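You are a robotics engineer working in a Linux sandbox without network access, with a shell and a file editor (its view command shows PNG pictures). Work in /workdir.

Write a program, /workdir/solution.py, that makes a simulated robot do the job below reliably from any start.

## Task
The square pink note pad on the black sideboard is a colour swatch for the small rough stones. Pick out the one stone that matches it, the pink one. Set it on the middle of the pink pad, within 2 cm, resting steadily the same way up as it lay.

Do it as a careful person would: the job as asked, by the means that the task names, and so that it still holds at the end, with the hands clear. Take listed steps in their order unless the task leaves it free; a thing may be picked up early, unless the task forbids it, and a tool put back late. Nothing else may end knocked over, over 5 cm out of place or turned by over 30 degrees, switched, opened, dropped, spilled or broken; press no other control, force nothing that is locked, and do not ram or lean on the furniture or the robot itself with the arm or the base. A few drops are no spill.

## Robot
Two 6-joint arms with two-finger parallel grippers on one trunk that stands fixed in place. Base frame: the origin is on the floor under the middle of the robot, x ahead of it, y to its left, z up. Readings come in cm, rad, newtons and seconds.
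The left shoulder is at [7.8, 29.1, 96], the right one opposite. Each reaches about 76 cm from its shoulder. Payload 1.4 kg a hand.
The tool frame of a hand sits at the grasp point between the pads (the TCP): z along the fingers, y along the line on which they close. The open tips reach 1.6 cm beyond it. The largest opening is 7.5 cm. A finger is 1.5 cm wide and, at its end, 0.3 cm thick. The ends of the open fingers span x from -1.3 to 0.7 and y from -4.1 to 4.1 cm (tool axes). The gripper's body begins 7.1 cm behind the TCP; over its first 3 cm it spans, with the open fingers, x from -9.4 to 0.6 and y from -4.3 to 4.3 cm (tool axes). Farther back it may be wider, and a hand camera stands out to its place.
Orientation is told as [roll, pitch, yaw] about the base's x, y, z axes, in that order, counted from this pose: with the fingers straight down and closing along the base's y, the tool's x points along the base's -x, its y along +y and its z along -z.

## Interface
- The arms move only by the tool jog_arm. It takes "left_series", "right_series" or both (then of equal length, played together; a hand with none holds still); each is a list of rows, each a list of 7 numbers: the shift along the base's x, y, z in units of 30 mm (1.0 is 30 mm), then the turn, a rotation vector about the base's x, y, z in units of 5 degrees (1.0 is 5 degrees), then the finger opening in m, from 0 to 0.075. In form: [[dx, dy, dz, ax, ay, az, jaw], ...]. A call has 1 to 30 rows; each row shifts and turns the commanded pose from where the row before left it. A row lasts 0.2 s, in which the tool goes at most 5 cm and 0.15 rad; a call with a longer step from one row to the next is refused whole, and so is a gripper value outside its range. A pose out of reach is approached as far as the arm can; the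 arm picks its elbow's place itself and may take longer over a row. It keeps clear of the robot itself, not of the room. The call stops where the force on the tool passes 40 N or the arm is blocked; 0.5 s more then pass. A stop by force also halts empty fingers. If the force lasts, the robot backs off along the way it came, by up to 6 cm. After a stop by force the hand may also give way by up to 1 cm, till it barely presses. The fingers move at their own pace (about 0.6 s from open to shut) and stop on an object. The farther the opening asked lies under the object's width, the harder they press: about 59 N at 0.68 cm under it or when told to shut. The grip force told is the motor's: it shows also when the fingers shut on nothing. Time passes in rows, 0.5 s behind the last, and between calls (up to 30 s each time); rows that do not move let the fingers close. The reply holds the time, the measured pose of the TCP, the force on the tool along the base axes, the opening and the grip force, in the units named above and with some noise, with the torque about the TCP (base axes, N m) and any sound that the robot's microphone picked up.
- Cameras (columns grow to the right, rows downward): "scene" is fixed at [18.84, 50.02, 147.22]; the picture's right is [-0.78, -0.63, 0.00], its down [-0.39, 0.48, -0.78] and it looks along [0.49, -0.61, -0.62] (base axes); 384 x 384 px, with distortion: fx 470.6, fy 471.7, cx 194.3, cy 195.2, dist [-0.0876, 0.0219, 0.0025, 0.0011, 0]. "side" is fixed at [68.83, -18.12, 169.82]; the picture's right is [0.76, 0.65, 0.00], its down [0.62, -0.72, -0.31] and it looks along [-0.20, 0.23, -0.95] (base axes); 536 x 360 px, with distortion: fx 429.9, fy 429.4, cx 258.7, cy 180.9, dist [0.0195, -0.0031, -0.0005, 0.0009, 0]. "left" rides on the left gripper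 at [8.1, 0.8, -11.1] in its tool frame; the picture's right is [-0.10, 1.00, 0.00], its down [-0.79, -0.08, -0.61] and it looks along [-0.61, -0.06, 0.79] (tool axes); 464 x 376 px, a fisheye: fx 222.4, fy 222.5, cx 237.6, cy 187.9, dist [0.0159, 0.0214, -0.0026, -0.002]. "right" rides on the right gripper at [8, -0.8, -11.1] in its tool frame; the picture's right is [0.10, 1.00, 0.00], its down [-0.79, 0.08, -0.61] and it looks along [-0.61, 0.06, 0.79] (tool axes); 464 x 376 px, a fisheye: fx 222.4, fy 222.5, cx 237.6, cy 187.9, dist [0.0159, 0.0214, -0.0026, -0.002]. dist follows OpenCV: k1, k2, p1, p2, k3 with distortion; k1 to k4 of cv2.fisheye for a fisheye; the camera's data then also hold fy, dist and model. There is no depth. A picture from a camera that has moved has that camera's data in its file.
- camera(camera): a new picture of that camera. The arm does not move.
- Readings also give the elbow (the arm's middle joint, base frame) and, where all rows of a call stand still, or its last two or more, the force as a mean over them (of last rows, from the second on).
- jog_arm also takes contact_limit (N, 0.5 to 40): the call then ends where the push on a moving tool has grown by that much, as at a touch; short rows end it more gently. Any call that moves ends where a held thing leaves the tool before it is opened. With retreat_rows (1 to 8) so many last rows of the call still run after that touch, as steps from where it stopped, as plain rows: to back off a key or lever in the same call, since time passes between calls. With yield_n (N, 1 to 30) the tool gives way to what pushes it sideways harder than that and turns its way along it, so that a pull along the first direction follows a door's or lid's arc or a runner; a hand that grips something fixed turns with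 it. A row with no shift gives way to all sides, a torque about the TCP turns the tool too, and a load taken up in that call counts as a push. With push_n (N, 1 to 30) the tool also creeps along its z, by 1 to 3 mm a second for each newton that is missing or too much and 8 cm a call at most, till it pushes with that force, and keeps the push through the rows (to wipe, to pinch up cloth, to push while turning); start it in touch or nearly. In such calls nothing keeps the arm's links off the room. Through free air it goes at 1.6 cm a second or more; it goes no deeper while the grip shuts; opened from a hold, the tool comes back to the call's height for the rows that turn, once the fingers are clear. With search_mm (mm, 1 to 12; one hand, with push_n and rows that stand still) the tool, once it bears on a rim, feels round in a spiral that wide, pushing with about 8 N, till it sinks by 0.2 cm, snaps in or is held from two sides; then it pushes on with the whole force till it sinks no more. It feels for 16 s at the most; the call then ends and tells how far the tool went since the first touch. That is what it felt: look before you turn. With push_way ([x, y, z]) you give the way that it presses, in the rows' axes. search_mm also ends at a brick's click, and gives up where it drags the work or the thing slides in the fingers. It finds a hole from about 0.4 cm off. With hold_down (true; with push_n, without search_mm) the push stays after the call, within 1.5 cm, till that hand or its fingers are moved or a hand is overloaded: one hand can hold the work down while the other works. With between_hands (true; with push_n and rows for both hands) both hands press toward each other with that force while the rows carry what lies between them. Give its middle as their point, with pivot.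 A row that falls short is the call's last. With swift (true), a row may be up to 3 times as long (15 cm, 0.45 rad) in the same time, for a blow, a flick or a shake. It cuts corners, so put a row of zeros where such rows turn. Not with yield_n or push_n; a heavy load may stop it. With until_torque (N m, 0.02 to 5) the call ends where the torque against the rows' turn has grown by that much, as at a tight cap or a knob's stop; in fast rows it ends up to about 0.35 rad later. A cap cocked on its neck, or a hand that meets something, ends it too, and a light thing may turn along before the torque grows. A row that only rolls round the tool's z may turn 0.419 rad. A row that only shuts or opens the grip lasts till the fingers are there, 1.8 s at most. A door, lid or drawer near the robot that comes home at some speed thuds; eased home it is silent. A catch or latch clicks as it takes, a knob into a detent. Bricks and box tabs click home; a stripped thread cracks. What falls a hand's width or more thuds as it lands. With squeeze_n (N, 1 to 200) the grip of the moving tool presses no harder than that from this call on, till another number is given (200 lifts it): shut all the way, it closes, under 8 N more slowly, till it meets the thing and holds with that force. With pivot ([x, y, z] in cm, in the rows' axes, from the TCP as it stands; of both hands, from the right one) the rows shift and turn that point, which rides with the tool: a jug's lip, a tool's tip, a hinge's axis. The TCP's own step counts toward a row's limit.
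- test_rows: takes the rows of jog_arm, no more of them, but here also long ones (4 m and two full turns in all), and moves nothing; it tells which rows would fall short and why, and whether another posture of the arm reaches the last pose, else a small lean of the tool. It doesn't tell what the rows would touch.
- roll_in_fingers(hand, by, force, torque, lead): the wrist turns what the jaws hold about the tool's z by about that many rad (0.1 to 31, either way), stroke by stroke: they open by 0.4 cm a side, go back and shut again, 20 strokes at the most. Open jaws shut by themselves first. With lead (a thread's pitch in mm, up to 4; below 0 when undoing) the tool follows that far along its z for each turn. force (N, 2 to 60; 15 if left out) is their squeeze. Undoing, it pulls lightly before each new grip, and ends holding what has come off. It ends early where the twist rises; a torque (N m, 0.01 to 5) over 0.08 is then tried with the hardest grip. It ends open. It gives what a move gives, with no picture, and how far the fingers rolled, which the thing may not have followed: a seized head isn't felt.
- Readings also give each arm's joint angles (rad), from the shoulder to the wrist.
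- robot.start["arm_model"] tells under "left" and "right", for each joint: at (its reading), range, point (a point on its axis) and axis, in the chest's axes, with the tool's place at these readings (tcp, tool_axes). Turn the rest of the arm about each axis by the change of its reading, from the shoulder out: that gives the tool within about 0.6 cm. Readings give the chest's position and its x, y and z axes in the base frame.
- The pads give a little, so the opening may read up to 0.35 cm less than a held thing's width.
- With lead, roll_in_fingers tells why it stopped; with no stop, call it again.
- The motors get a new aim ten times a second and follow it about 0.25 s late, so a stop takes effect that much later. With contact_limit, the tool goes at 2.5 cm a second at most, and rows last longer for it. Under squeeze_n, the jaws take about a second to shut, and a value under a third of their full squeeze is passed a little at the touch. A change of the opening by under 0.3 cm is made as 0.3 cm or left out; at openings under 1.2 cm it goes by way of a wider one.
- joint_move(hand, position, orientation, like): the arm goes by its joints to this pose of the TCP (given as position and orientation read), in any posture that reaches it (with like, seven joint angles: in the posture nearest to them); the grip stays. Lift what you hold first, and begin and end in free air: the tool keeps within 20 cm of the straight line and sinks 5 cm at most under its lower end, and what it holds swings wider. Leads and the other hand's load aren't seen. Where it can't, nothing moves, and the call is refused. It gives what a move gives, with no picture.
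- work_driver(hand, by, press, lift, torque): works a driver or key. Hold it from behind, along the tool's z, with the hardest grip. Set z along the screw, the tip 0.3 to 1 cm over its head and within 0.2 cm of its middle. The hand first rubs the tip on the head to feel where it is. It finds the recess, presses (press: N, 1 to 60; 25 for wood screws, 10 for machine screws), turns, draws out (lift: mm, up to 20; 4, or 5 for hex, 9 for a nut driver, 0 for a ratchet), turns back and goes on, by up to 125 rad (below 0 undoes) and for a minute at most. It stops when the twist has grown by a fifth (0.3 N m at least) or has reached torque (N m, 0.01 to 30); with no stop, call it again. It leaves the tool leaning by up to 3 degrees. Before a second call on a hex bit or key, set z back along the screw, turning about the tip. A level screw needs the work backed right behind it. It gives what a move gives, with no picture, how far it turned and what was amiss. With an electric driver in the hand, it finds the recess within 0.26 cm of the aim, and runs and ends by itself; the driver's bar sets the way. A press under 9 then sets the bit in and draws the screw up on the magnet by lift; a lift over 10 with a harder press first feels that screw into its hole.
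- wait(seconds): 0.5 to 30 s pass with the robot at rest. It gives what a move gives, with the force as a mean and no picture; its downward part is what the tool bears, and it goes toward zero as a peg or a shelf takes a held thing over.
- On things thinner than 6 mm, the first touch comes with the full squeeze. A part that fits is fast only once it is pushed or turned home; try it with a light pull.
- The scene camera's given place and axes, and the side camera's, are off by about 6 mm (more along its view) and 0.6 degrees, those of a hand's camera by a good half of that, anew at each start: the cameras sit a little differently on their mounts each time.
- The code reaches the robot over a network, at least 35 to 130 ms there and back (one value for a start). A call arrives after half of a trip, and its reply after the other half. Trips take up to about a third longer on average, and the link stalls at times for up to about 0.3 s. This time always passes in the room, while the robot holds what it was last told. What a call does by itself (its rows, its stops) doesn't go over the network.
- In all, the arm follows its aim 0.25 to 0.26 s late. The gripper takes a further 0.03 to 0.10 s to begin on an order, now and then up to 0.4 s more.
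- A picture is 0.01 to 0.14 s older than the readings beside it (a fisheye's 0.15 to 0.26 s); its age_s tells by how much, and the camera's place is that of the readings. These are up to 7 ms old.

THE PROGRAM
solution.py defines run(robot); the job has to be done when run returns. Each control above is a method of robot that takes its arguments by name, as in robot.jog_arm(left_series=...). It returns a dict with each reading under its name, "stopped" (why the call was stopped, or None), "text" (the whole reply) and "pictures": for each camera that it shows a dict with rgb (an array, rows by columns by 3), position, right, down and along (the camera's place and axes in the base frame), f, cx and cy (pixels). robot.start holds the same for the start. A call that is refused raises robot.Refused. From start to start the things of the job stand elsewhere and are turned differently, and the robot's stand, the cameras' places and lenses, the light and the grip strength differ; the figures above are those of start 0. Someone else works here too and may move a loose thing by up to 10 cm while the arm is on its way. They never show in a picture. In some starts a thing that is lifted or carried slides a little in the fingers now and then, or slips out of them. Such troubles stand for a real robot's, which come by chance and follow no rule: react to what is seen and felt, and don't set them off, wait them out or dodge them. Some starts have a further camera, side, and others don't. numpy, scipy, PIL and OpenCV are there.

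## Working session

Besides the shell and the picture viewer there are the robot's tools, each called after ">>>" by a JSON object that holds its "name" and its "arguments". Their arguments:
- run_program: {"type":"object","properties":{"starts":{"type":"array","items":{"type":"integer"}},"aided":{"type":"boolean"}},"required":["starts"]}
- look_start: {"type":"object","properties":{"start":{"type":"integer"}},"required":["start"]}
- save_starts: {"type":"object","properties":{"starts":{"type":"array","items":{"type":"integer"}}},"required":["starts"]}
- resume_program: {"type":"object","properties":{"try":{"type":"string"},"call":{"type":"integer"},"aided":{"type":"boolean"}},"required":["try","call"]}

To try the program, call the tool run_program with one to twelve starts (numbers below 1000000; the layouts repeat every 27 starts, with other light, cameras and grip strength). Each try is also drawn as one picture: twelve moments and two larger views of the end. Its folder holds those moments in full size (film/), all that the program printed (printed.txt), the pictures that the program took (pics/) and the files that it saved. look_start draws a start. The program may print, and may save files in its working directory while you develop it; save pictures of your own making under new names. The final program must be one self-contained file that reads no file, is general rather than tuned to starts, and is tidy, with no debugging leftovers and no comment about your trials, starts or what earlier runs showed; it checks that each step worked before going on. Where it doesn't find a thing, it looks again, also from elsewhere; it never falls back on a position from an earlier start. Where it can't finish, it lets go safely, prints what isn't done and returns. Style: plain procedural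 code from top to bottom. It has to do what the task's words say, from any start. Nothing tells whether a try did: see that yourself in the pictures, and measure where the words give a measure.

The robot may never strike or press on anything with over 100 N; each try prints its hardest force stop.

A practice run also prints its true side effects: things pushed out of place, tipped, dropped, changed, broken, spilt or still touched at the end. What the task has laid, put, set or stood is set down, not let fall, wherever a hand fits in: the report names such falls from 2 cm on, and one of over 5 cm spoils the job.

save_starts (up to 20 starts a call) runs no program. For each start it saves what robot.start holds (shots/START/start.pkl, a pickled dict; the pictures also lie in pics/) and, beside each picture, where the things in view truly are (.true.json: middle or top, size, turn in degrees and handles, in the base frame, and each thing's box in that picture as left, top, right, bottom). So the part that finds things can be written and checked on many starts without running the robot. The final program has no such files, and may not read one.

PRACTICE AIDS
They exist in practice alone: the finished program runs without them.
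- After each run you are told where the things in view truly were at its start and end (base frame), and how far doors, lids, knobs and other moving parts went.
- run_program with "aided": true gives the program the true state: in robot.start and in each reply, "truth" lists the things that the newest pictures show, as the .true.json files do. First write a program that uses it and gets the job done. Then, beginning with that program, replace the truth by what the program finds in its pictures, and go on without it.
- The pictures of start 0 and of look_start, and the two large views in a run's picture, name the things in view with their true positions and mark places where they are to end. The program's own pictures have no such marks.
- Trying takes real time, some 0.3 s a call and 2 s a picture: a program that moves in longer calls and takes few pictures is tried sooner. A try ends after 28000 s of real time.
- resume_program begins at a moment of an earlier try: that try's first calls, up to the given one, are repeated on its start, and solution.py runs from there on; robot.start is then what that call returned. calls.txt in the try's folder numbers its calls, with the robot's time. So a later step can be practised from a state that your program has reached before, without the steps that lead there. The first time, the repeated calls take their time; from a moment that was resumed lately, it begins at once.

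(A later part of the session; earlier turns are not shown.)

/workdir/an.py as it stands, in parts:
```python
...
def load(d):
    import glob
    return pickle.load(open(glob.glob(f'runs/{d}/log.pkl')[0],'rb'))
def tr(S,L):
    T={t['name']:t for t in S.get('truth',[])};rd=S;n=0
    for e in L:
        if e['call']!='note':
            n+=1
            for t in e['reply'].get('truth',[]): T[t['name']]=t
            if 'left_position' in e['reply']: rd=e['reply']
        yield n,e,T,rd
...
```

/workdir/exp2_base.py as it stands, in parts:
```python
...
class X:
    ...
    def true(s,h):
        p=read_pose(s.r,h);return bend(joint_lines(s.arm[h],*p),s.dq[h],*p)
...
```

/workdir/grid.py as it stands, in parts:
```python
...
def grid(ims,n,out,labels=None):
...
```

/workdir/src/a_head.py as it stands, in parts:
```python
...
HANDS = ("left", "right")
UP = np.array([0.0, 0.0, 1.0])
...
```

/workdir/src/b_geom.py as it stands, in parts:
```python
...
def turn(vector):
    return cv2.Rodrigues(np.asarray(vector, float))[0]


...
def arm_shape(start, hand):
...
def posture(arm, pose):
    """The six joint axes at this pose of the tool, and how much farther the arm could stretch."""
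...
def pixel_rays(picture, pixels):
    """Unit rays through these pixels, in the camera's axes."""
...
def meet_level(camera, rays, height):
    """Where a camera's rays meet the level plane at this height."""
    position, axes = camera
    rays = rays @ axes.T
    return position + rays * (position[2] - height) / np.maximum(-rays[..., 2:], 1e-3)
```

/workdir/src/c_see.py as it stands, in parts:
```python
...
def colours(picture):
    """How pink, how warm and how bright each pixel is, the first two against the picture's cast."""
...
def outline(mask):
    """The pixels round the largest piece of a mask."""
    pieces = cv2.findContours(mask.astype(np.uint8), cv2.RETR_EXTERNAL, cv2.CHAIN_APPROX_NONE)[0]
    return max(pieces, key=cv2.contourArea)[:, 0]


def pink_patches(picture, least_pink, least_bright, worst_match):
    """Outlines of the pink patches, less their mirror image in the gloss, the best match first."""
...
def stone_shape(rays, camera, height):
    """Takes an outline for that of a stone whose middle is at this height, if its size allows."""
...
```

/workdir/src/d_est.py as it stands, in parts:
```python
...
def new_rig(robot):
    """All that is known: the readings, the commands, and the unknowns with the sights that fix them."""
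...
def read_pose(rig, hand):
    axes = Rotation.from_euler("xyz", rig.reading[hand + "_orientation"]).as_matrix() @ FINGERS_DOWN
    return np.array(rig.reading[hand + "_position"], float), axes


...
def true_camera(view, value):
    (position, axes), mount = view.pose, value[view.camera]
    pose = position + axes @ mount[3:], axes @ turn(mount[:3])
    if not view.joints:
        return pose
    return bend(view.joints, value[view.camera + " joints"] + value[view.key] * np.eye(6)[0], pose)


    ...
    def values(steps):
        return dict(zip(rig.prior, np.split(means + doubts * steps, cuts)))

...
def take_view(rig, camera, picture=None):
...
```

```bash
cd /workdir; cat src/f_job.py src/z_dev.py build.sh; cat an.py pv.py refc.py
```

```text
# ---------------------------------------------------------------- the job

def search(rig, hand, name):
    """Looks for a thing anywhere: with the fixed cameras first, then round about with the hand's."""
    park(rig, hand)
    for camera in rig.fixed_cameras:
        if spot(rig, take_view(rig, camera), name, np.inf):
            return
    base = rig.arms[hand].base
    for heading in np.array([10, 30, 50, -10]) * -np.sign(base[1]):
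        move(rig, hand, (base + 34 * level(heading) + 9 * UP, tool_axes(heading, 45)))
        if spot(rig, take_view(rig, hand), name, np.inf):
            return
    raise RuntimeError(f"the {name} is not to be seen")


def measure(rig, hand, name, stations):
    """Looks at a thing from these stations in turn, and anew if it is gone or has moved meanwhile."""
    for _ in range(4):
        key = rig.latest[name]
        for station in stations:
            move(rig, hand, pose_by(rig, hand, where(rig, name), *station))
            view = take_view(rig, hand)
            seen = {thing: spot(rig, view, thing) for thing in ("stone", "pad")}
            if not seen[name]:
                search(rig, hand, name)
            if not seen[name] or rig.latest[name] != key:
                break
        else:
            return
    raise RuntimeError(f"the {name} cannot be made out well enough")


def holds(rig, hand):
    return 1.2 < rig.reading[hand + "_gripper_width"] < 4.6 and "left the tool" not in (rig.reading["stopped"] or "")


def pick(rig, hand, tilt):
    """Takes the stone low by its sides. Tells whether the fingers have it."""
    measure(rig, hand, "stone", [(8, 12, 30, 16), (0, 8, tilt, 9), (0, 7.5, tilt)])
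    stone = where(rig, "stone")
    pose = pose_by(rig, hand, stone, 0.3, 0.9, tilt)
    early = touch_down(rig, hand, pose)
    print("pick early", early)
    if early > 0.9:
        return False
    set_jaw(rig, hand, 0)
    position, axes = true_pose(rig, hand)
    rig.held = (stone - position) @ axes * [1, 0, 1]
    return holds(rig, hand)


def carry(rig, hand, tilt):
    """Takes the stone over the rim and to above the pad, wherever that lies by then."""
    if not rise(rig, hand, RIM_LIFT) or not holds(rig, hand):
        return None
    height = true_pose(rig, hand)[0][2]
    for _ in range(4):
        key, pad = rig.latest["pad"], where(rig, "pad")
        position = pad + 1.7 * UP - (tool_axes(heading_to(rig, hand, pad), tilt) @ rig.held) * [1, 1, 0]
        lean = least_tilt(rig, hand, position + 1.0 * UP, tilt)
        axes = tool_axes(heading_to(rig, hand, position), lean)
        above = np.r_[position[:2], height]
        while least_tilt(rig, hand, above, lean) > lean:
            above -= 0.5 * level(heading_to(rig, hand, above))
        print("lean", lean)
        if not settle(rig, hand, (above, axes), 1.0, 0.6) or not holds(rig, hand):
            return None
        if spot(rig, take_view(rig, hand), "pad") and rig.latest["pad"] == key:
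            position[:2] += (where(rig, "pad") - pad)[:2]
            return position, axes
    raise RuntimeError("the pad cannot be made out")


def do_job(rig):
    for name in ("pad", "stone"):
        if not any(spot(rig, take_view(rig, camera, rig.reading["pictures"][camera]), name) for camera in rig.fixed_cameras):
            raise RuntimeError("not found")
    hand = "left"
    park(rig, "right")
    rig.jaw[hand] = OPENING
    measure(rig, hand, "stone", [(17, 17, 30)])
    measure(rig, hand, "pad", [(11, 12, 35)])
    for _ in range(3):
        need = least_tilt(rig, hand, where(rig, "pad") + 1.2 * UP)
        tilt = least_tilt(rig, hand, where(rig, "stone"), int(np.clip(need, 40, 55)))
        print("tilts", tilt, need)
        if pick(rig, hand, tilt):
            pose = carry(rig, hand, tilt)
            if pose:
                early = touch_down(rig, hand, pose)
                print("place early", early)
                if early < 1.2:
                    set_jaw(rig, hand, OPENING)
                    rise(rig, hand, 6)
                    for station in [(3, 8, 50), (9, 11, 30), (14, 15, 20)]:
                        move(rig, hand, pose_by(rig, hand, where(rig, "pad"), *station))
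                        take_view(rig, hand)
                    return
        print("failed", rig.reading["stopped"], rig.reading[hand + "_gripper_width"])
        if holds(rig, hand):
            touch_down(rig, hand, (true_pose(rig, hand)[0] - 4 * UP, true_pose(rig, hand)[1]))
            set_jaw(rig, hand, OPENING)
        rise(rig, hand, 6)
        set_jaw(rig, hand, OPENING)


def run(robot):
    rig = new_rig(robot)
    try:
        do_job(rig)
    except (RuntimeError, robot.Refused) as trouble:
        print("Not done:", trouble)
    park(rig, "left")

import pickle, time, traceback
np.set_printoptions(precision=2, suppress=True, linewidth=200)
LOG = []
_run = run
class Tap:
    def __init__(s, robot): s._r = robot; s.start = robot.start; s.Refused = robot.Refused; s.T = {}
    def __getattr__(s, n):
        def f(**k):
            r = getattr(s._r, n)(**k)
            import sys
            fr = sys._getframe(1); st = []
            while fr and fr.f_code.co_name != 'run': st.append(fr.f_code.co_name); fr = fr.f_back
            LOG.append(dict(call=n, args=k, reply=r, stack='/'.join(st[::-1]), value=dict(RIG[0].value) if RIG else None, latest=dict(RIG[0].latest) if RIG else None, held=RIG[0].held, command=dict(RIG[0].command)))
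            return r
        return f
RIG = []
_new = new_rig
def new_rig(robot):
    RIG[:] = [_new(robot)]; return RIG[0]
_note = note_sight
def note_sight(rig, name, sight):
    m, k = rig.misfit, rig.latest.get(name); _note(rig, name, sight)
    LOG.append(dict(call='note', name=name, key=rig.latest[name], dm=rig.misfit - m, value=dict(rig.value), camera=sight.view.camera))
    if k and k != rig.latest[name]: print('MOVED', name, rig.value[k][:3], where(rig, name), 't', rig.reading['clock'])
def run(robot):
    try: _run(Tap(robot))
    except Exception: traceback.print_exc(); print(traceback.format_exc()[-600:])
    pickle.dump((robot.start, LOG), open('log.pkl', 'wb'))
cat src/[a-y]_*.py > final.py
if [ "$1" = final ]; then cp final.py solution.py; else cat final.py src/z_dev.py $1 > solution.py; fi
python -m py_compile solution.py
import sys,pickle
exec(open('final.py').read())
np.set_printoptions(precision=1,suppress=True,linewidth=200,floatmode='fixed')
def load(d):
    import glob
    return pickle.load(open(glob.glob(f'runs/{d}/log.pkl')[0],'rb'))
def tr(S,L):
    T={t['name']:t for t in S.get('truth',[])};rd=S;n=0
    for e in L:
        if e['call']!='note':
            n+=1
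            for t in e['reply'].get('truth',[]): T[t['name']]=t
            if 'left_position' in e['reply']: rd=e['reply']
        yield n,e,T,rd
def tpose(S,rd,h,value):
    rig=SimpleNamespace(reading=rd,arms={h:arm_shape(S,h)},value=value);return true_pose(rig,h)
if __name__=='__main__':
    S,L=load(sys.argv[1]);kinds=sys.argv[2];lo,hi=(map(int,sys.argv[3:5]) if len(sys.argv)>3 else(0,999))
    for n,e,T,rd in tr(S,L):
        if not lo<=n<=hi: continue
        st=T.get('rhodonite stone',dict(centre=[0,0,0],yaw=0,tilt=0));pd=T.get('sticky notes',dict(centre=[0,0,0]))
        if e['call']=='note' and 'n' in kinds:
            v=e['value'][e['key']];X=np.array(st['centre'] if e['name']=='stone' else np.add(pd['centre'],[0,0,.5]))
            print(n,'  ',e['camera'],e['key'],'dm %.1f'%e['dm'],'err',v[:3]-X,v[4:],'dq',np.degrees(e['value'][(e['camera'] if e['camera'] in HANDS else 'left')+' joints']))
        if e['call']=='jog_arm' and 'j' in kinds:
            h='left' if 'left_series' in e['args'] else 'right';p,R=tpose(S,rd,h,e['value'])
            print(n,h[0],e['stack'].replace('do_job/','').replace('/jog','').replace('/move',''),p,'t%.0f'%np.degrees(np.arccos(-R[2,2])),'w',rd[h+'_gripper_width'],'lag',e['command'][h][0]-rd[h+'_position'],'st',st['centre'],st['tilt'],(rd['stopped'] or '')[:60],'SHORT' if 'out of reach' in rd['text'] else '')
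        if e['call']=='camera' and 'c' in kinds: print(n,'camera',e['args']['camera'],e['stack'])
# pv.py cols run:call,call ... ; draws patches
from an import *
from grid import grid
ims=[];lab=[];zoom=float(sys.argv[2])
for a in sys.argv[3:]:
    d,cs=a.split(':');S,L=load(d);E=[(n,e) for n,e,T,rd in tr(S,L) if e['call']=='camera']
    if cs=='all': sel=E
    elif cs[0]=='-': sel=[E[int(c)] for c in cs.split(',')]
    else: sel=[x for x in E if str(x[0]) in cs.split(',')]
    for n,e in sel:
        p=list(e['reply']['pictures'].values())[0];im=(255*(p['rgb']/255.)**.8).astype(np.uint8)
        if zoom>0:
          for px in pink_patches(p,.18,.5,.8): im[px[:,1],px[:,0]]=(0,120,255)
          for px in pink_patches(p,.26,.3,.3): im[px[:,1],px[:,0]]=(0,255,0)
        if p.get('model')=='fisheye': im=im[:230,40:440]
        ims.append(cv2.resize(im[...,::-1],None,fx=abs(zoom),fy=abs(zoom),interpolation=cv2.INTER_AREA if abs(zoom)<1 else cv2.INTER_CUBIC));lab.append(f'{d} {n}')
grid(ims,int(sys.argv[1]),'v/a.png',lab)
# truth-anchored calibration of a run, then the hand's pose at each grip
from an import *
import glob
def calib(S,L,hand='left',hi=999):
    rig=new_rig(SimpleNamespace(start=S));ss=[]
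    for n,e,T,rd in tr(S,L):
        if e['call']!='camera' or e['args']['camera']!=hand or n>hi: continue
        rig.reading=rd;p=e['reply']['pictures'][hand];v=take_view(rig,hand,p);v.n=n
        st,pd=T['rhodonite stone'],T['sticky notes'];onpad=np.linalg.norm(np.subtract(st['centre'],pd['centre']))<7
        if onpad and rd[hand+'_gripper_width']>4.7: continue
        for name,t,f,lim in(('stone',st,stone_shape,(.26,.15,.9)),('pad',pd,pad_shape,(.18,.5,.9))):
            X=np.array(t['centre'])-[0,0,.1] if name=='stone' else np.r_[t['centre'][:2],t['centre'][2]+.55,np.radians(t['yaw']),7.55]
            for px in pink_patches(p,*lim):
                rays=pixel_rays(p,px);d=unit(X[:3]-v.pose[0])@v.pose[1]
                if unit(rays.mean(0))@d<np.cos(.18) or behind_fingers(v,rays): continue
                s=f(rays,v.pose,v.pose[0][2]+np.linalg.norm(X[:3]-v.pose[0])*(v.pose[1]@unit(rays.mean(0)))[2])
                if s: s.view=v;s.key=(name,n);add_unknown(rig,s.key,X,[.05,.05,.05,.01,.05][:len(X)]);ss.append(s);break
    v,m=adjust(rig,ss);return v,m,len(ss)
if __name__=='__main__':
  np.set_printoptions(precision=2)
  for a in sys.argv[1:]:
   for f in sorted(glob.glob('runs/'+a)):
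    d=f[5:];S,L=load(d);v,m,k=calib(S,L);print(d,'misfit %.0f/%d'%(m,k),np.degrees(v['left joints']),v['left'][3:]);E=list(tr(S,L));E=[(n,e,dict(T),rd) for n,e,T,rd in tr(S,L) if e['call']!='note']
    for (n,e,T,rd),(n2,e2,T2,rd2) in zip(E,E[1:]):
        if 'touch_down' in e['stack'] and 'touch_down' not in e2['stack'] and 'left_series' in e['args']:
            p,R=tpose(S,rd,'left',v);q,_=tpose(S,rd,'left',e['value']);Z=turn(UP*np.arctan2(p[1]-30,p[0]-6));nm='stone' if 'pick' in e['stack'] else 'pad'
            X=np.array(T['rhodonite stone']['centre'])-[0,0,.1] if nm=='stone' else np.add(T['sticky notes']['centre'],[0,0,.55])
            print('  ',n,nm,'tilt %.0f'%np.degrees(np.arccos(-R[2,2])),'tcp-thing ref',(p-X)@Z,'est',(q-e['value'][e['latest'][nm]][:3])@Z,'w',rd2['left_gripper_width'],'stone moved',np.subtract(T2['rhodonite stone']['centre'],T['rhodonite stone']['centre'])@Z,'tilt',T['rhodonite stone']['tilt'],T2['rhodonite stone']['tilt'])
```

View /workdir/start0/pics/000_scene.png

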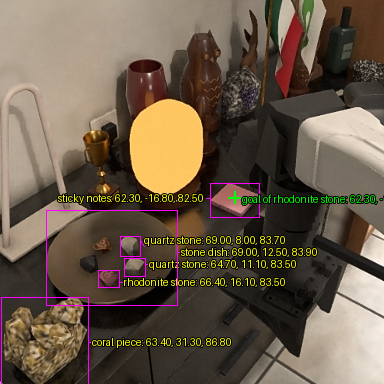

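```bash
cd /workdir; ls runs runs/014_start11 runs/014_start11/film; python an.py 014_start11 jc; python refc.py '014_*'
```

```text
runs:
003_start0
007_start0
007_start1
007_start16
007_start17
007_start3
007_start5
008_start3
009_start35
009_start8
010_start35
011_start35
012_start0
012_start1
012_start2
013_start1
013_start2
013_start31
013_start36
013_start41
013_start49
013_start54
013_start75
014_start0
014_start1
014_start11
014_start2
014_start24
014_start31

runs/014_start11:
calls.txt
film
film.png
log.pkl
pics
printed.txt
solution.py

runs/014_start11/film:
00_0s.png
01_14s.png
02_19s.png
03_30s.png
04_42s.png
05_54s.png
06_60s.png
07_70s.png
08_81s.png
09_100s.png
10_106s.png
11_118s.png
1 r park [ 26.2 -30.1 101.6] t1 w 7.49 lag [-0.1  0.1  0.1] st [66.4, 6.1, 83.5] 0  
2 l measure [ 49.4  11.2 100.5] t29 w 5.59 lag [ 0.2 -0.2 -0.2] st [66.4, 6.1, 83.5] 0  
3 camera left do_job/measure/take_view
4 l measure [ 52.9 -11.1  95.5] t44 w 5.59 lag [-0.1 -0.1 -0.7] st [66.4, 6.1, 83.5] 0  
5 camera left do_job/measure/take_view
6 l pick/measure [50.4 -6.0 95.2] t32 w 5.59 lag [-0.0  0.2  0.8] st [66.4, 6.1, 83.5] 0  
7 camera left do_job/pick/measure/take_view
8 l pick/measure [61.2 -4.4 91.5] t55 w 5.59 lag [ 0.0  0.1 -1.2] st [66.4, 6.1, 83.5] 0  
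9 camera left do_job/pick/measure/take_view
10 l pick/measure [66.0  5.2 90.2] t55 w 5.59 lag [ 0.1  0.2 -1.0] st [66.4, 6.1, 83.5] 0  
11 camera left do_job/pick/measure/take_view
12 l pick/touch_down [66.0  5.3 85.0] t55 w 5.59 lag [-0.1  0.2 -1.0] st [66.4, 6.1, 83.5] 0  
13 l pick/touch_down [66.0  5.4 84.8] t55 w 5.59 lag [-0.2  0.2 -1.2] st [66.4, 6.1, 83.5] 0  
14 l pick/touch_down [66.1  5.5 84.4] t55 w 5.59 lag [-0.2  0.2 -1.1] st [66.4, 6.1, 83.5] 0  
15 l pick/touch_down [66.1  5.5 84.2] t56 w 5.59 lag [-0.4  0.2 -1.4] st [66.4, 6.1, 83.5] 0  
16 l pick/touch_down [66.2  5.4 84.1] t56 w 5.59 lag [-0.6  0.3 -1.7] st [66.4, 6.1, 83.5] 0  
17 l pick/touch_down [66.3  5.5 84.1] t57 w 5.59 lag [-0.9  0.2 -2.0] st [66.4, 6.1, 83.5] 0  
18 l pick/touch_down [66.4  5.5 84.1] t57 w 5.59 lag [-0.0 -0.0 -0.1] st [66.4, 6.1, 83.5] 0  
19 l pick/set_jaw [66.6  5.4 84.5] t58 w 0.0 lag [-0.3  0.1 -0.5] st [66.0, 6.4, 83.5] 0  
20 l rise/settle [66.6  5.4 90.2] t57 w 0.0 lag [ 0.1 -0.0  1.3] st [66.0, 6.4, 83.5] 0  
21 l set_jaw [66.6  5.4 90.4] t58 w 5.59 lag [ 0.0 -0.0  1.1] st [66.0, 6.4, 83.5] 0  
22 l pick/measure [51.1 -5.2 94.2] t32 w 5.59 lag [-0.2 -0.2 -0.5] st [66.0, 6.4, 83.5] 0  
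23 camera left do_job/pick/measure/take_view
24 l pick/measure [61.4 -3.9 90.6] t55 w 5.59 lag [ 0.1  0.3 -1.0] st [66.0, 6.4, 83.5] 0  
25 camera left do_job/pick/measure/take_view
26 l pick/measure [66.0  5.5 90.1] t55 w 5.59 lag [-0.1 -0.0 -0.9] st [66.0, 6.4, 83.5] 0  
27 camera left do_job/pick/measure/take_view
28 l pick/touch_down [65.5  5.8 84.8] t55 w 5.59 lag [-0.2  0.1 -1.1] st [66.0, 6.4, 83.5] 0  
29 l pick/touch_down [65.4  5.9 84.3] t55 w 5.59 lag [-0.2  0.1 -1.0] st [66.0, 6.4, 83.5] 0  
30 l pick/touch_down [65.5  5.8 84.1] t55 w 5.59 lag [-0.3  0.1 -1.2] st [66.0, 6.4, 83.5] 0  
31 l pick/touch_down [65.7  5.8 84.0] t56 w 5.59 lag [-0.5  0.2 -1.5] st [66.0, 6.4, 83.5] 0  
32 l pick/touch_down [65.7  5.8 84.0] t56 w 5.59 lag [-0.5  0.1 -0.1] st [66.0, 6.4, 83.5] 0  
33 l pick/touch_down [65.7  5.8 84.0] t56 w 5.59 lag [ 0.0 -0.1  0.0] st [66.0, 6.4, 83.5] 0  
34 l rise/settle [65.7  5.9 89.6] t56 w 5.59 lag [ 0.1 -0.1  1.3] st [66.0, 6.4, 83.5] 0  
35 l set_jaw [65.7  5.9 89.6] t56 w 5.59 lag [ 0.1 -0.1  1.3] st [66.0, 6.4, 83.5] 0  
36 l pick/measure [50.5 -4.6 93.8] t30 w 5.59 lag [-0.1 -0.2 -0.4] st [66.0, 6.4, 83.5] 0  
37 camera left do_job/pick/measure/take_view
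38 l pick/measure [61.0 -3.3 90.3] t55 w 5.59 lag [-0.0  0.1 -1.0] st [66.0, 6.4, 83.5] 0  
39 camera left do_job/pick/measure/take_view
40 l pick/measure [65.3  5.9 89.6] t55 w 5.59 lag [ 0.0 -0.0 -0.8] st [66.0, 6.4, 83.5] 0  
41 camera left do_job/pick/measure/take_view
42 l pick/touch_down [65.2  5.9 84.7] t55 w 5.59 lag [-0.1  0.1 -1.0] st [66.0, 6.4, 83.5] 0  
43 l pick/touch_down [65.2  5.9 84.3] t55 w 5.59 lag [-0.2  0.1 -1.0] st [66.0, 6.4, 83.5] 0  
44 l pick/touch_down [65.4  5.8 84.2] t55 w 5.59 lag [-0.4  0.1 -1.3] st [66.0, 6.4, 83.5] 0  
45 l pick/touch_down [65.4  6.0 84.2] t56 w 5.59 lag [-0.3 -0.0  0.1] st [66.0, 6.4, 83.5] 0  
46 l pick/touch_down [65.4  6.0 83.7] t56 w 5.59 lag [-0.7  0.0 -1.6] st [66.0, 6.4, 83.5] 0  
47 l pick/touch_down [65.1  6.0 83.0] t56 w 5.59 lag [-0.6  0.0 -1.3] st [66.0, 6.4, 83.5] 0  
48 l pick/touch_down [65.2  5.9 83.0] t56 w 5.59 lag [-0.7  0.0 -1.7] st [66.0, 6.4, 83.5] 0  
49 l pick/touch_down [65.3  5.9 83.0] t57 w 5.59 lag [-0.8  0.1 -2.1] st [66.0, 6.4, 83.5] 0  
50 l pick/touch_down [65.5  5.8 82.9] t58 w 5.59 lag [-1.0  0.2 -2.4] st [66.0, 6.4, 83.5] 0  
51 l pick/touch_down [65.6  5.9 83.0] t58 w 5.59 lag [-0.1 -0.1 -0.1] st [66.0, 6.4, 83.5] 0  
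52 l pick/set_jaw [65.6  5.9 83.0] t58 w 2.74 lag [-0.1 -0.1 -0.1] st [66.0, 6.5, 83.5] 0  
53 l carry/rise/settle [65.2  6.1 86.8] t57 w 2.74 lag [ 0.5 -0.2  1.8] st [65.5, 6.6, 87.1] 1  
54 l carry/rise/settle [65.8  5.9 88.1] t58 w 2.74 lag [-0.0 -0.1 -0.8] st [66.1, 6.4, 88.6] 0  
55 l carry/rise/settle [65.7  5.8 87.8] t58 w 2.74 lag [-0.1 -0.1 -0.9] st [66.1, 6.4, 88.3] 0  
56 l carry/settle [ 61.1 -16.9  87.2] t65 w 2.74 lag [-0.1 -0.4 -0.4] st [61.9, -15.9, 87.4] 7  
57 l carry/settle [ 61.0 -17.3  87.7] t65 w 2.74 lag [-0.1 -0.3 -0.4] st [61.8, -16.2, 87.9] 7  
58 camera left do_job/carry/take_view
59 l carry/settle [ 60.9 -17.1  87.0] t65 w 2.74 lag [ 0.2 -0.2  1.9] st [61.6, -16.1, 87.1] 6  
60 l carry/settle [ 61.2 -17.3  88.2] t66 w 2.74 lag [-0.0 -0.1 -0.7] st [61.8, -16.3, 88.4] 7  
61 camera left do_job/carry/take_view
62 l carry/settle [ 61.0 -17.1  87.2] t65 w 2.74 lag [ 0.2 -0.2  1.7] st [61.7, -16.2, 87.3] 7  
63 l carry/settle [ 61.2 -17.4  88.4] t66 w 2.74 lag [-0.1 -0.1 -1.0] st [61.9, -16.3, 88.6] 8  
64 camera left do_job/carry/take_view
65 l carry/settle [ 61.0 -17.1  87.4] t65 w 2.74 lag [ 0.1 -0.2  1.5] st [61.7, -16.2, 87.5] 7  
66 camera left do_job/carry/take_view
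67 l park [ 58.1 -14.6  98.9] t65 w 2.74 lag [-0.2  0.1  1.1] st [58.7, -13.7, 99.0] 7  
68 l park [ 26.4  30.0 101.8] t1 w 2.74 lag [-0.3  0.0 -0.1] st [26.2, 29.9, 102.0] 58  
014_start0 misfit 17/8 [-0.05  2.49 -2.69  3.36 -0.02 -0.87] [-0.02  0.02 -0.15]
   26 stone tilt 58 tcp-thing ref [-0.05  0.05 -0.06] est [ 0.08 -0.06 -0.03] w 2.75 stone moved [-0.09  0.39  0.00] tilt 0 1
   42 pad tilt 68 tcp-thing ref [ 0.05 -0.14  1.45] est [ 0.39 -0.04  1.36] w 5.65 stone moved [ 0.14 -0.01 -0.40] tilt 9 0
014_start1 misfit 45/10 [-0.05  4.26 -5.81  5.75  0.15  1.43] [ 0.10  0.15 -0.10]
   23 stone tilt 54 tcp-thing ref [ 0.76 -0.22  0.08] est [0.10 0.06 0.79] w 2.72 stone moved [-0.09  0.29  0.00] tilt 0 1
   37 pad tilt 54 tcp-thing ref [ 0.38 -0.44  1.42] est [ 0.39 -0.35  1.30] w 5.62 stone moved [0.08 0.06 0.00] tilt 2 0
014_start11 misfit 45/16 [-0.00  1.50 -2.18  3.31 -1.60 -0.23] [0.09 0.19 0.17]
   18 stone tilt 57 tcp-thing ref [0.36 0.07 1.15] est [0.05 0.20 1.56] w 0.0 stone moved [-0.48  0.13  0.00] tilt 0 0
   33 stone tilt 57 tcp-thing ref [ 0.36 -0.01  1.43] est [0.01 0.11 1.81] w 5.59 stone moved [0.00 0.00 0.00] tilt 0 0
   51 stone tilt 58 tcp-thing ref [0.21 0.08 0.48] est [0.06 0.13 0.81] w 2.74 stone moved [-0.04  0.09  0.00] tilt 0 0
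014_start2 misfit 22/9 [ 0.12  1.46 -2.13  2.35 -0.34  0.66] [ 0.09  0.14 -0.30]
   20 stone tilt 59 tcp-thing ref [ 0.22 -0.05  0.84] est [-0.02  0.08  1.19] w 2.74 stone moved [-0.06  0.19  0.00] tilt 0 2
   32 pad tilt 59 tcp-thing ref [ 0.19 -0.65  2.09] est [ 0.26 -0.59  2.05] w 5.6 stone moved [-0.06  0.08 -0.10] tilt 6 0
014_start24 misfit 22/8 [ 0.55  0.73 -0.99 -0.20  1.77 -0.61] [0.08 0.13 0.09]
   20 stone tilt 56 tcp-thing ref [ 0.05 -0.10  0.39] est [-0.01 -0.04  0.50] w 3.16 stone moved [-0.04  0.09  0.00] tilt 0 0
014_start31 misfit 51/11 [ 0.50  3.01 -4.05  4.61 -1.30 -2.32] [0.07 0.08 0.39]
   24 stone tilt 47 tcp-thing ref [-0.26  0.49  0.53] est [-0.14  0.14  0.82] w 2.77 stone moved [-0.04  0.20  0.00] tilt 0 2
   37 pad tilt 46 tcp-thing ref [-0.07 -0.19  1.83] est [0.25 0.07 1.87] w 5.6 stone moved [ 0.00  0.00 -0.10] tilt 7 0
```

```bash
cd /workdir; cat grid.py; cat > pz.py <<'EOF'
# pz.py cols size RUN:idx,... ; crops round the true pad/stone
from an import *
from grid import grid
ims=[];lab=[];size=int(sys.argv[2])
for a in sys.argv[3:]:
    d,cs=a.split(':');S,L=load(d);E=[(n,e) for n,e,T,rd in tr(S,L) if e['call']=='camera']
    sel=[E[int(c)] for c in cs.split(',')] if cs[0]=='-' else [x for x in E if str(x[0]) in cs.split(',')]
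    for n,e in sel:
        p=list(e['reply']['pictures'].values())[0];im=p['rgb']
        P=pink_patches(p,.18,.5,.8)
        if not P: continue
        px=max(P,key=len);c=(px.min(0)+px.max(0))//2;r=int(np.ptp(px,axis=0).max()*.7)
        cr=cv2.getRectSubPix(im,(2*r,int(1.4*r)),tuple(map(float,c)))
        ims.append(cv2.resize(cr[...,::-1],(size,int(size*.7)),interpolation=cv2.INTER_CUBIC));lab.append(f'{d} {n}')
grid(ims,int(sys.argv[1]),'v/a.png',lab)
EOF
python pz.py 3 400 014_start0:-3,-2,-1 014_start1:-3,-2,-1 014_start2:-3,-2,-1 014_start31:-3,-2,-1
```

```text
import sys,cv2,numpy as np
def grid(ims,n,out,labels=None):
    H=max(i.shape[0] for i in ims);W=max(i.shape[1] for i in ims)
    R=(len(ims)+n-1)//n
    M=np.zeros((R*H,n*W,3),np.uint8)
    for k,i in enumerate(ims):
        i=i.copy()
        if labels: cv2.putText(i,str(labels[k]),(3,14),0,0.45,(0,255,0),1)
        M[k//n*H:k//n*H+i.shape[0],k%n*W:k%n*W+i.shape[1]]=i
    cv2.imwrite(out,M)
if __name__=='__main__':
    n=int(sys.argv[1]);fs=sys.argv[2:]
    grid([cv2.imread(f) for f in fs],n,'v/a.png',[f.split('/')[1][:14]+' '+f.split('/')[-1] for f in fs])
```

View /workdir/v/a.png

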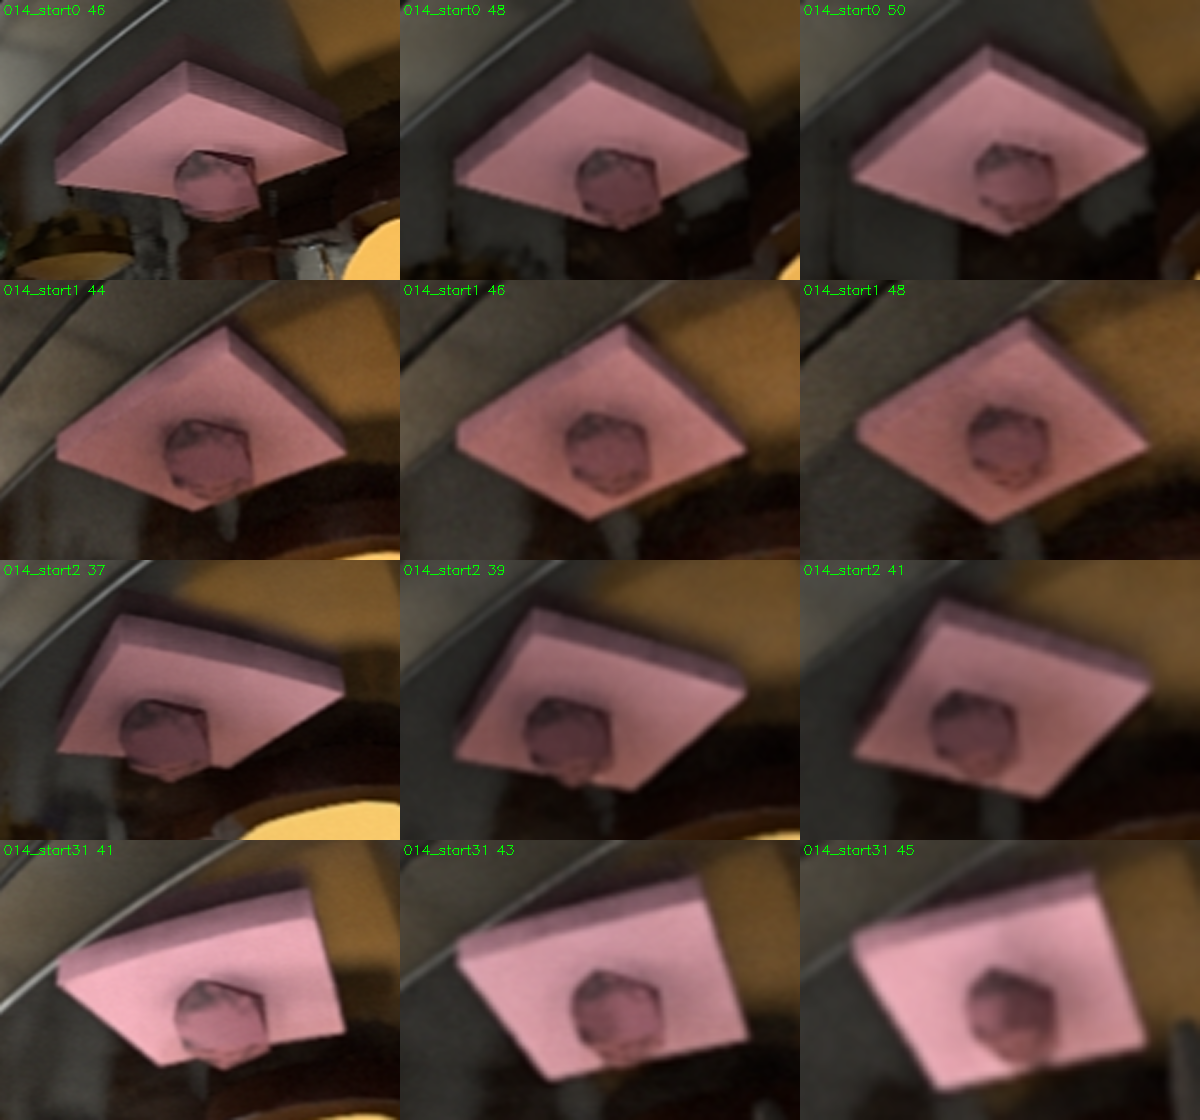

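```bash
cd /workdir; cat > t_op.py <<'EOF'
from an import *
from refc import calib
from grid import grid
import glob
def dark_patches(picture, camera, pad):
    pink, _, bright = colours(picture)
    rows, columns = np.nonzero(pink > 0.18)
    hits = meet_level(camera, pixel_rays(picture, np.c_[columns, rows]), pad[2] + 1.0) - pad[:3]
    inside = np.abs(hits @ turn(UP * pad[3])).max(axis=1) < pad[4] / 2
    top = np.zeros(pink.shape, bool)
    top[rows[inside], columns[inside]] = True
    if top.sum() < 200: return []
    light, dark = np.percentile(bright[top], [65, 10])
    centimetre = picture["f"] / np.linalg.norm(pad[:3] - camera[0])
    patch = ndimage.binary_opening(top & (bright < (light + dark) / 2), iterations=max(1,round(0.2 * centimetre)))
    print('   ratio %.2f'%(dark/light),top.sum(),end=' ')
    return [outline(patch)] if patch.any() and dark < 0.9 * light else []
np.set_printoptions(precision=2)
ims=[];lab=[]
for a in sys.argv[1:]:
  for f in sorted(glob.glob('runs/'+a)):
    d=f[5:];S,L=load(d);rig=new_rig(SimpleNamespace(start=S))
    for n,e,T,rd in tr(S,L):
        if e['call']!='camera' or e['args']['camera'] not in HANDS or 'pad' not in e['latest']: continue
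        h=e['args']['camera'];st,pd=T['rhodonite stone'],T['sticky notes'];off=np.subtract(st['centre'],pd['centre'])
        on=np.linalg.norm(off)<5 and rd[h+'_gripper_width']>4.7
        rig.reading=rd;p=e['reply']['pictures'][h];v=take_view(rig,h,p);val=dict(e['value']);val[v.key]=np.zeros(1);cam=true_camera(v,val);pad=val[e['latest']['pad']]
        P=dark_patches(p,cam,pad);s=stone_shape(pixel_rays(p,P[0]),cam,pad[2]+.9) if P else None
        print(d,n,'ON' if on else '', 'err' if s else 'none',(s.guess-pad[:3]-off)[:2] if s else '')
        if on or s:
            im=p['rgb'].copy()
            for px in P: im[px[:,1],px[:,0]]=(0,255,0)
            px=max(pink_patches(p,.18,.5,.8),key=len);c=(px.min(0)+px.max(0))//2;r=int(np.ptp(px,axis=0).max()*.7)
            ims.append(cv2.resize(cv2.getRectSubPix(im,(2*r,int(1.4*r)),tuple(map(float,c)))[...,::-1],(280,196),interpolation=cv2.INTER_CUBIC));lab.append(f'{d} {n}')
grid(ims,3,'v/a.png',lab)
EOF
python t_op.py '014_*' | grep -E "ON|err"; python - <<'EOF'
import json,glob,collections
c=collections.Counter()
for f in glob.glob('shots/*/pics/*scene.true.json')+glob.glob('shots/*/*scene.true.json'):
    T=json.load(open(f));T=T if isinstance(T,list) else T.get('things',T)
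    for t in T:
        if 'rhodonite' in t['name']: c[(tuple(t['size']),t.get('yaw'),t.get('tilt'))]+=1
print(c)
EOF
```

```text
   ratio 0.49 2505 014_start0 46 ON none 
   ratio 0.48 1831 014_start0 48 ON err [ 0.45 -0.66]
   ratio 0.47 1272 014_start0 50 ON none 
   ratio 0.87 3702 014_start1 29  err [-0.91 -0.16]
   ratio 0.42 3129 014_start1 44 ON none 
   ratio 0.56 1946 014_start1 46 ON err [-0.24  0.07]
   ratio 0.59 1368 014_start1 48 ON err [-0.34  0.12]
   ratio 0.81 637 014_start2 3  err [ -6.51 -27.12]
   ratio 0.15 3008 014_start2 37 ON none 
   ratio 0.27 1937 014_start2 39 ON err [-0.96  0.35]
   ratio 0.36 1376 014_start2 41 ON none 
   ratio 0.17 363 014_start24 3  err [ -2.68 -23.23]
   ratio 0.42 3461 014_start31 41 ON none 
   ratio 0.46 1982 014_start31 43 ON none 
   ratio 0.45 1528 014_start31 45 ON none 
Counter({((3.6, 3.1, 2.0), -144.0, 0): 100})
```

View /workdir/v/a.png

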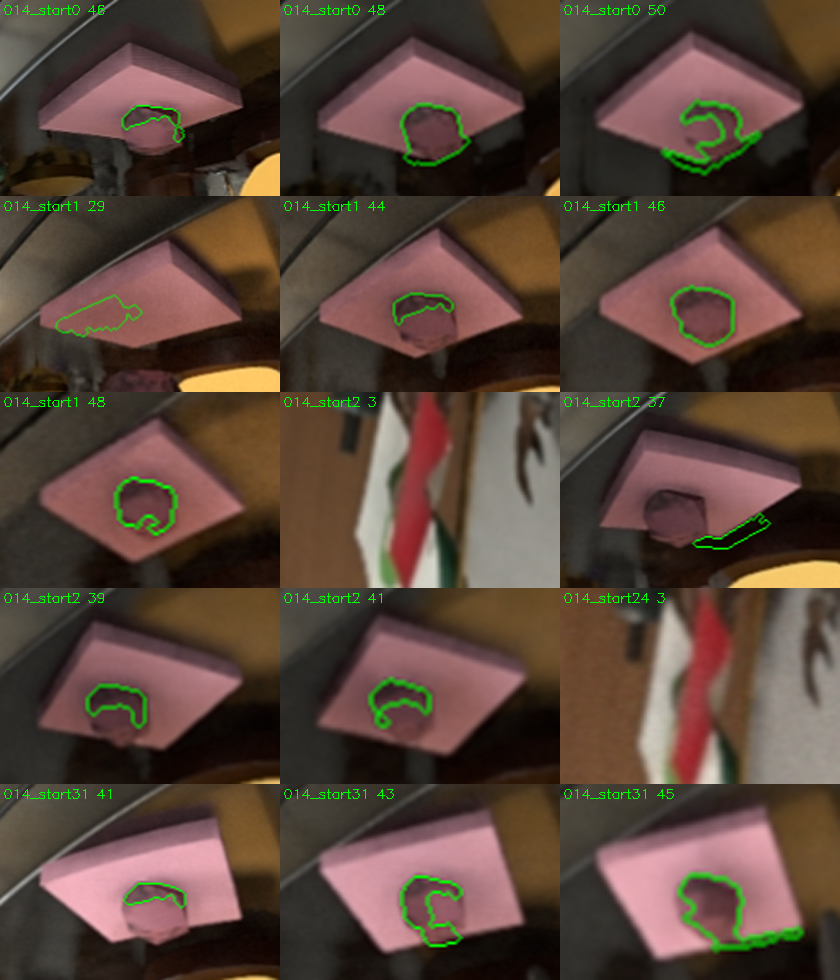

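```bash
cd /workdir; python - <<'EOF'
s=open('t_op.py').read()
a=s.index('def dark_patches');b=s.index("np.set_printoptions")
s=s[:a]+'''def dark_patches(picture, camera, pad):
    pink, _, bright = colours(picture)
    pixels = np.indices(bright.shape)[::-1].reshape(2, -1).T
    rays = pixel_rays(picture, pixels)
    top, above = (np.abs((meet_level(camera, rays, pad[2] + lift) - pad[:3]) @ turn(UP * pad[3])).max(axis=1).reshape(bright.shape) < pad[4] / 2 - margin for lift, margin in ((0, 0.5), (1, 0)))
    if not above.any(): return []
    centimetre = picture["f"] / np.linalg.norm(pad[:3] - camera[0])
    slope = np.array(np.gradient(np.log(bright + 8))) * centimetre * top
    steep = np.linalg.norm(slope, axis=0)
    slope *= np.clip(steep / S0 - 1, 0, 1) / (steep + 1e-6)
    reach = int(2.3 * centimetre)
    offsets = np.mgrid[-reach:reach + 1, -reach:reach + 1] / centimetre
    radius = np.linalg.norm(offsets, axis=0) + 1e-6
    ring = np.exp(-((radius - R0) / W0) ** 2)
    score = above * sum(cv2.filter2D(part, -1, way / radius * ring / ring.sum()) for part, way in zip(slope, offsets))
    angles = np.linspace(0, 2 * np.pi, 24)
    print('   score %.2f'%score.max(),end=' ')
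    return [(pixels[score.argmax()] + 1.5 * centimetre * np.c_[np.cos(angles), np.sin(angles)]).round().astype(int)] if score.max() > 0.1 else []
import os
S0,R0,W0=[float(os.environ.get(k,d)) for k,d in(('S0',.3),('R0',1.45),('W0',.35))]
'''+s[b:]
s=s.replace("for px in P: im[px[:,1],px[:,0]]=(0,255,0)","for px in P: px=np.clip(px,0,370);im[px[:,1],px[:,0]]=(0,255,0)")
open('t_op.py','w').write(s)
EOF
python t_op.py '014_*' | grep -E "ON|err|score 0.0[3-9]"
```

```text
   score 0.13 014_start0 3  err [ -8.03 -31.13]
   score 0.04 014_start0 7  none 
   score 0.04 014_start0 11  none 
   score 0.03 014_start0 13  none 
   score 0.11 014_start0 15  err [ -2.43 -37.16]
   score 0.21 014_start0 46 ON err [-0.18  0.03]
   score 0.28 014_start0 48 ON err [ 0.02 -0.32]
   score 0.33 014_start0 50 ON err [-0.33 -0.04]
   score 0.11 014_start1 3  err [ -9.74 -22.35]
   score 0.08 014_start1 9  none 
   score 0.17 014_start1 13  err [ -7.77 -27.50]
   score 0.11 014_start1 15  err [ -6.70 -27.98]
   score 0.32 014_start1 44 ON err [-1.35  0.20]
   score 0.46 014_start1 46 ON err [-0.19  0.10]
   score 0.51 014_start1 48 ON err [-0.18  0.01]
   score 0.14 014_start11 3  err [ -7.46 -24.56]
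   score 0.15 014_start11 5  err [ -0.70 -25.43]
   score 0.13 014_start11 9  err [ -2.36 -26.68]
   score 0.10 014_start11 11  err [ -2.62 -27.24]
   score 0.09 014_start11 23  none 
   score 0.05 014_start11 25  none 
   score 0.11 014_start11 27  err [ -2.95 -28.06]
   score 0.10 014_start11 37  err [ -0.56 -25.76]
   score 0.05 014_start11 39  none 
   score 0.05 014_start11 41  none 
   score 0.05 014_start2 5  none 
   score 0.12 014_start2 7  err [ -4.39 -28.51]
   score 0.11 014_start2 9  err [ -4.30 -28.79]
   score 0.36 014_start2 37 ON err [-0.92  0.30]
   score 0.45 014_start2 39 ON err [-0.62  0.04]
   score 0.47 014_start2 41 ON err [-0.46 -0.05]
   score 0.25 014_start24 3  err [ -5.89 -27.14]
   score 0.04 014_start24 7  none 
   score 0.15 014_start24 9  err [ -4.35 -27.93]
   score 0.08 014_start24 11  none 
   score 0.05 014_start24 26  none 
   score 0.04 014_start24 28  none 
   score 0.06 014_start24 31  none 
   score 0.06 014_start24 34  none 
   score 0.20 014_start31 3  err [ -5.92 -18.88]
   score 0.03 014_start31 7  none 
   score 0.05 014_start31 11  none 
   score 0.11 014_start31 13  err [ -7.97 -25.91]
   score 0.07 014_start31 15  none 
   score 0.30 014_start31 41 ON err [-0.61  0.46]
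   score 0.39 014_start31 43 ON err [-0.63  0.42]
   score 0.59 014_start31 45 ON err [-0.14 -0.03]
```

View /workdir/v/a.png

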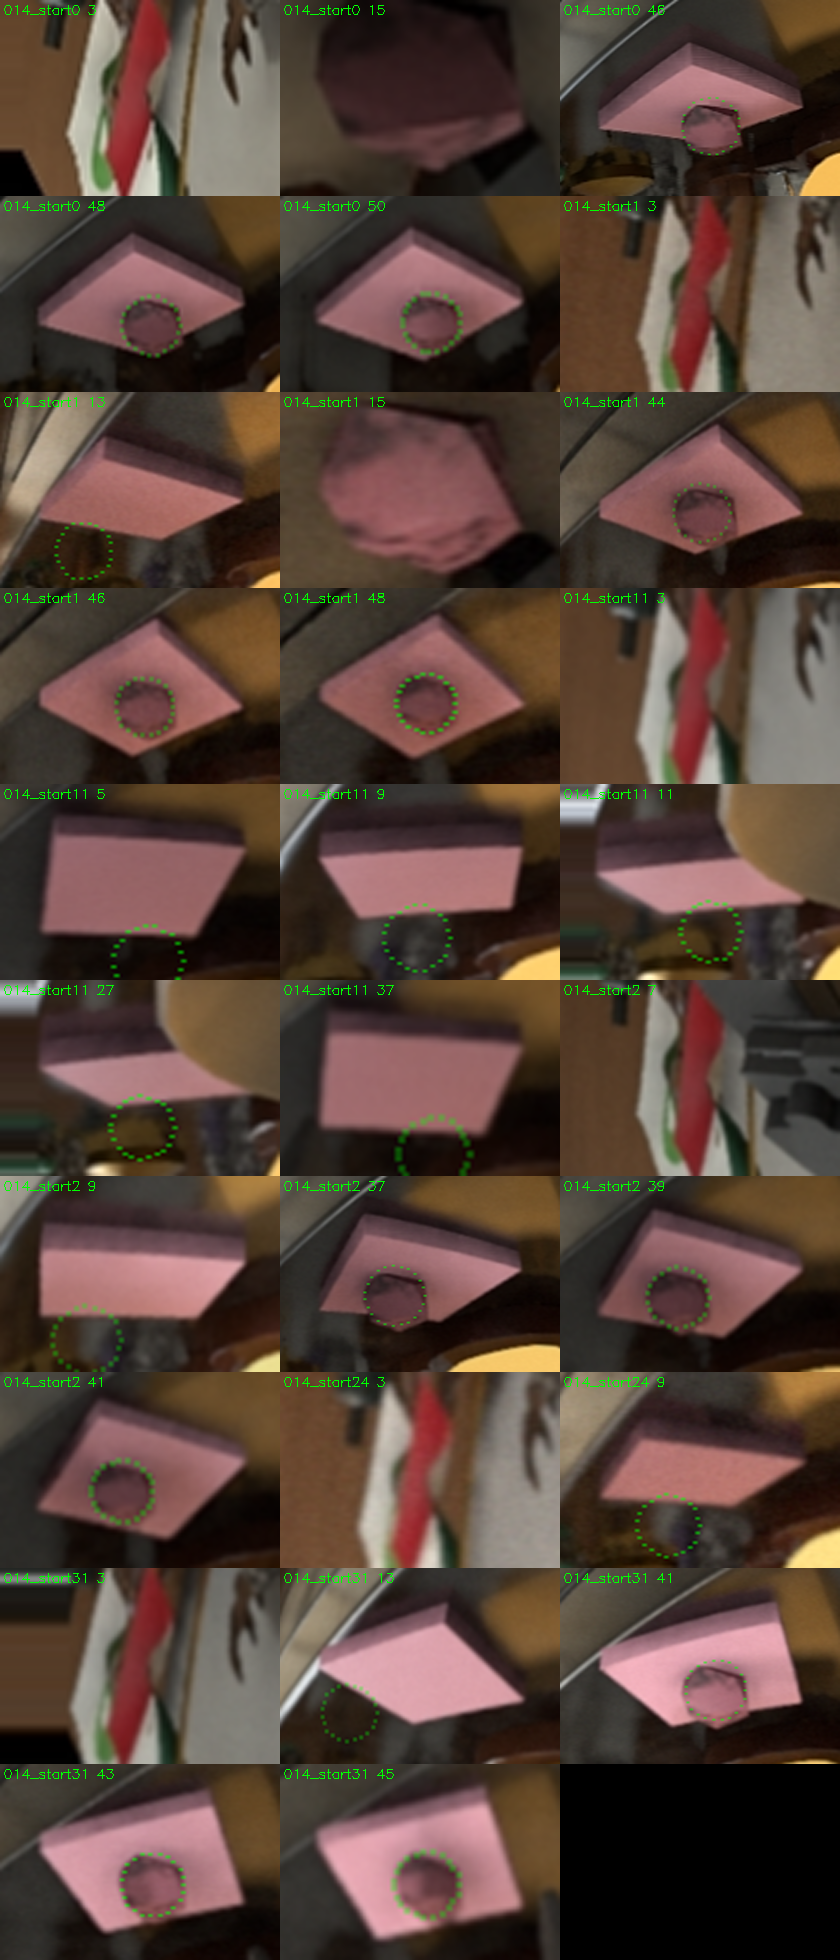

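```bash
cd /workdir; cat > sl.py <<'EOF'
from an import *
import glob
for f in sorted(glob.glob('runs/01[2-9]_*')+glob.glob('runs/0[2-9]*')):
    d=f[5:]
    try: S,L=load(d)
    except: continue
    out=[]
    for n,e,T,rd in tr(S,L):
        if e['call']=='jog_arm' and 'left_series' in e['args'] and 'command' in e:
            a=arm_shape(S,'left');s=posture(a,e['command']['left']).slack
            rig=SimpleNamespace(reading=rd);s2=posture(a,read_pose(rig,'left')).slack
            if s<0.45 or 'out of reach' in rd['text']: out.append('%d:%.2f/%.2f q3=%.2f%s'%(n,s,s2,rd['left_joint angles'][3],' SHORT' if 'out of reach' in rd['text'] else ''))
    print(d,' | '.join(out[:14]))
EOF
python sl.py; python an.py 014_start0 j 27 45
```

```text
012_start0 
012_start1 
012_start2 36:-0.75/-0.00 q3=0.28 SHORT | 37:-1.49/0.00 q3=0.27 SHORT | 38:-2.25/-0.01 q3=0.29 SHORT | 39:-3.11/0.00 q3=0.28 SHORT
013_start1 
013_start2 
013_start31 
013_start36 
013_start41 
013_start49 
013_start54 
013_start75 
014_start0 
014_start1 28:0.35/0.31 q3=0.46 | 39:-0.08/0.02 q3=0.33 | 40:-0.23/0.01 q3=0.27 | 41:-0.10/0.06 q3=0.33 | 42:-0.49/0.04 q3=0.33 SHORT
014_start11 
014_start2 25:0.30/0.49 q3=0.51 | 28:0.23/0.25 q3=0.43 | 29:0.40/0.37 q3=0.48 | 34:-0.34/0.01 q3=0.28 SHORT | 35:-0.60/0.00 q3=0.29 SHORT
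014_start24 
014_start31 29:0.39/0.44 q3=0.50 | 39:0.30/0.49 q3=0.51
27 l pick/set_jaw [66.2 16.2 83.2] t58 w 2.75 lag [-0.0  0.1 -0.1] st [66.4, 16.5, 83.5] 1  
28 l carry/rise/settle [65.8 16.3 87.0] t57 w 2.75 lag [ 0.5 -0.1  1.7] st [65.9, 16.6, 87.1] 2  
29 l carry/rise/settle [66.2 16.2 87.9] t57 w 2.75 lag [ 0.4 -0.0  1.5] st [66.3, 16.5, 88.1] 2  
30 l carry/settle [ 62.2 -16.4  87.3] t67 w 2.75 lag [-0.3 -0.3 -0.5] st [62.9, -15.7, 87.4] 9  
31 l carry/settle [ 61.7 -17.0  88.3] t66 w 2.75 lag [ 0.1 -0.2  1.2] st [62.2, -16.4, 88.2] 8  
33 l carry/settle [ 61.9 -16.9  88.4] t67 w 2.75 lag [0.1 0.1 0.6] st [62.3, -16.5, 88.2] 9  
35 l touch_down [ 61.7 -16.7  85.6] t66 w 2.75 lag [ 0.2  0.2 -0.7] st [62.3, -16.3, 85.6] 8  
36 l touch_down [ 62.0 -16.6  84.8] t66 w 2.75 lag [ 0.0  0.2 -0.2] st [62.5, -16.3, 84.7] 8  
37 l touch_down [ 62.1 -16.6  85.2] t67 w 2.75 lag [0.1 0.0 1.0] st [62.6, -16.3, 85.0] 9  
38 l touch_down [ 62.0 -16.7  84.8] t67 w 2.75 lag [0.1 0.1 1.0] st [62.6, -16.3, 84.7] 9  
39 l touch_down [ 62.0 -16.5  84.4] t67 w 2.75 lag [0.1 0.1 1.1] st [62.6, -16.2, 84.2] 8  
40 l touch_down [ 62.1 -16.7  84.3] t67 w 2.75 lag [0.0 0.1 0.7] st [62.7, -16.3, 84.2] 9  
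41 l touch_down [ 62.2 -16.7  84.4] t68 w 2.75 lag [-0.1  0.3  0.2] st [62.8, -16.4, 84.2] 9  
42 l touch_down [ 62.2 -16.8  84.5] t68 w 2.75 lag [ 0.0  0.0 -0.1] st [62.8, -16.4, 84.4] 9  
43 l set_jaw [ 62.2 -16.8  84.5] t68 w 5.65 lag [ 0.0  0.1 -0.1] st [62.9, -16.5, 84.0] 0  
44 l rise/settle [ 62.4 -16.8  90.4] t68 w 5.65 lag [-0.2 -0.0  1.1] st [62.9, -16.5, 84.0] 0  
45 l move [ 59.6 -14.6  90.7] t58 w 5.65 lag [ 0.0 -0.0  1.4] st [62.9, -16.5, 84.0] 0  
```

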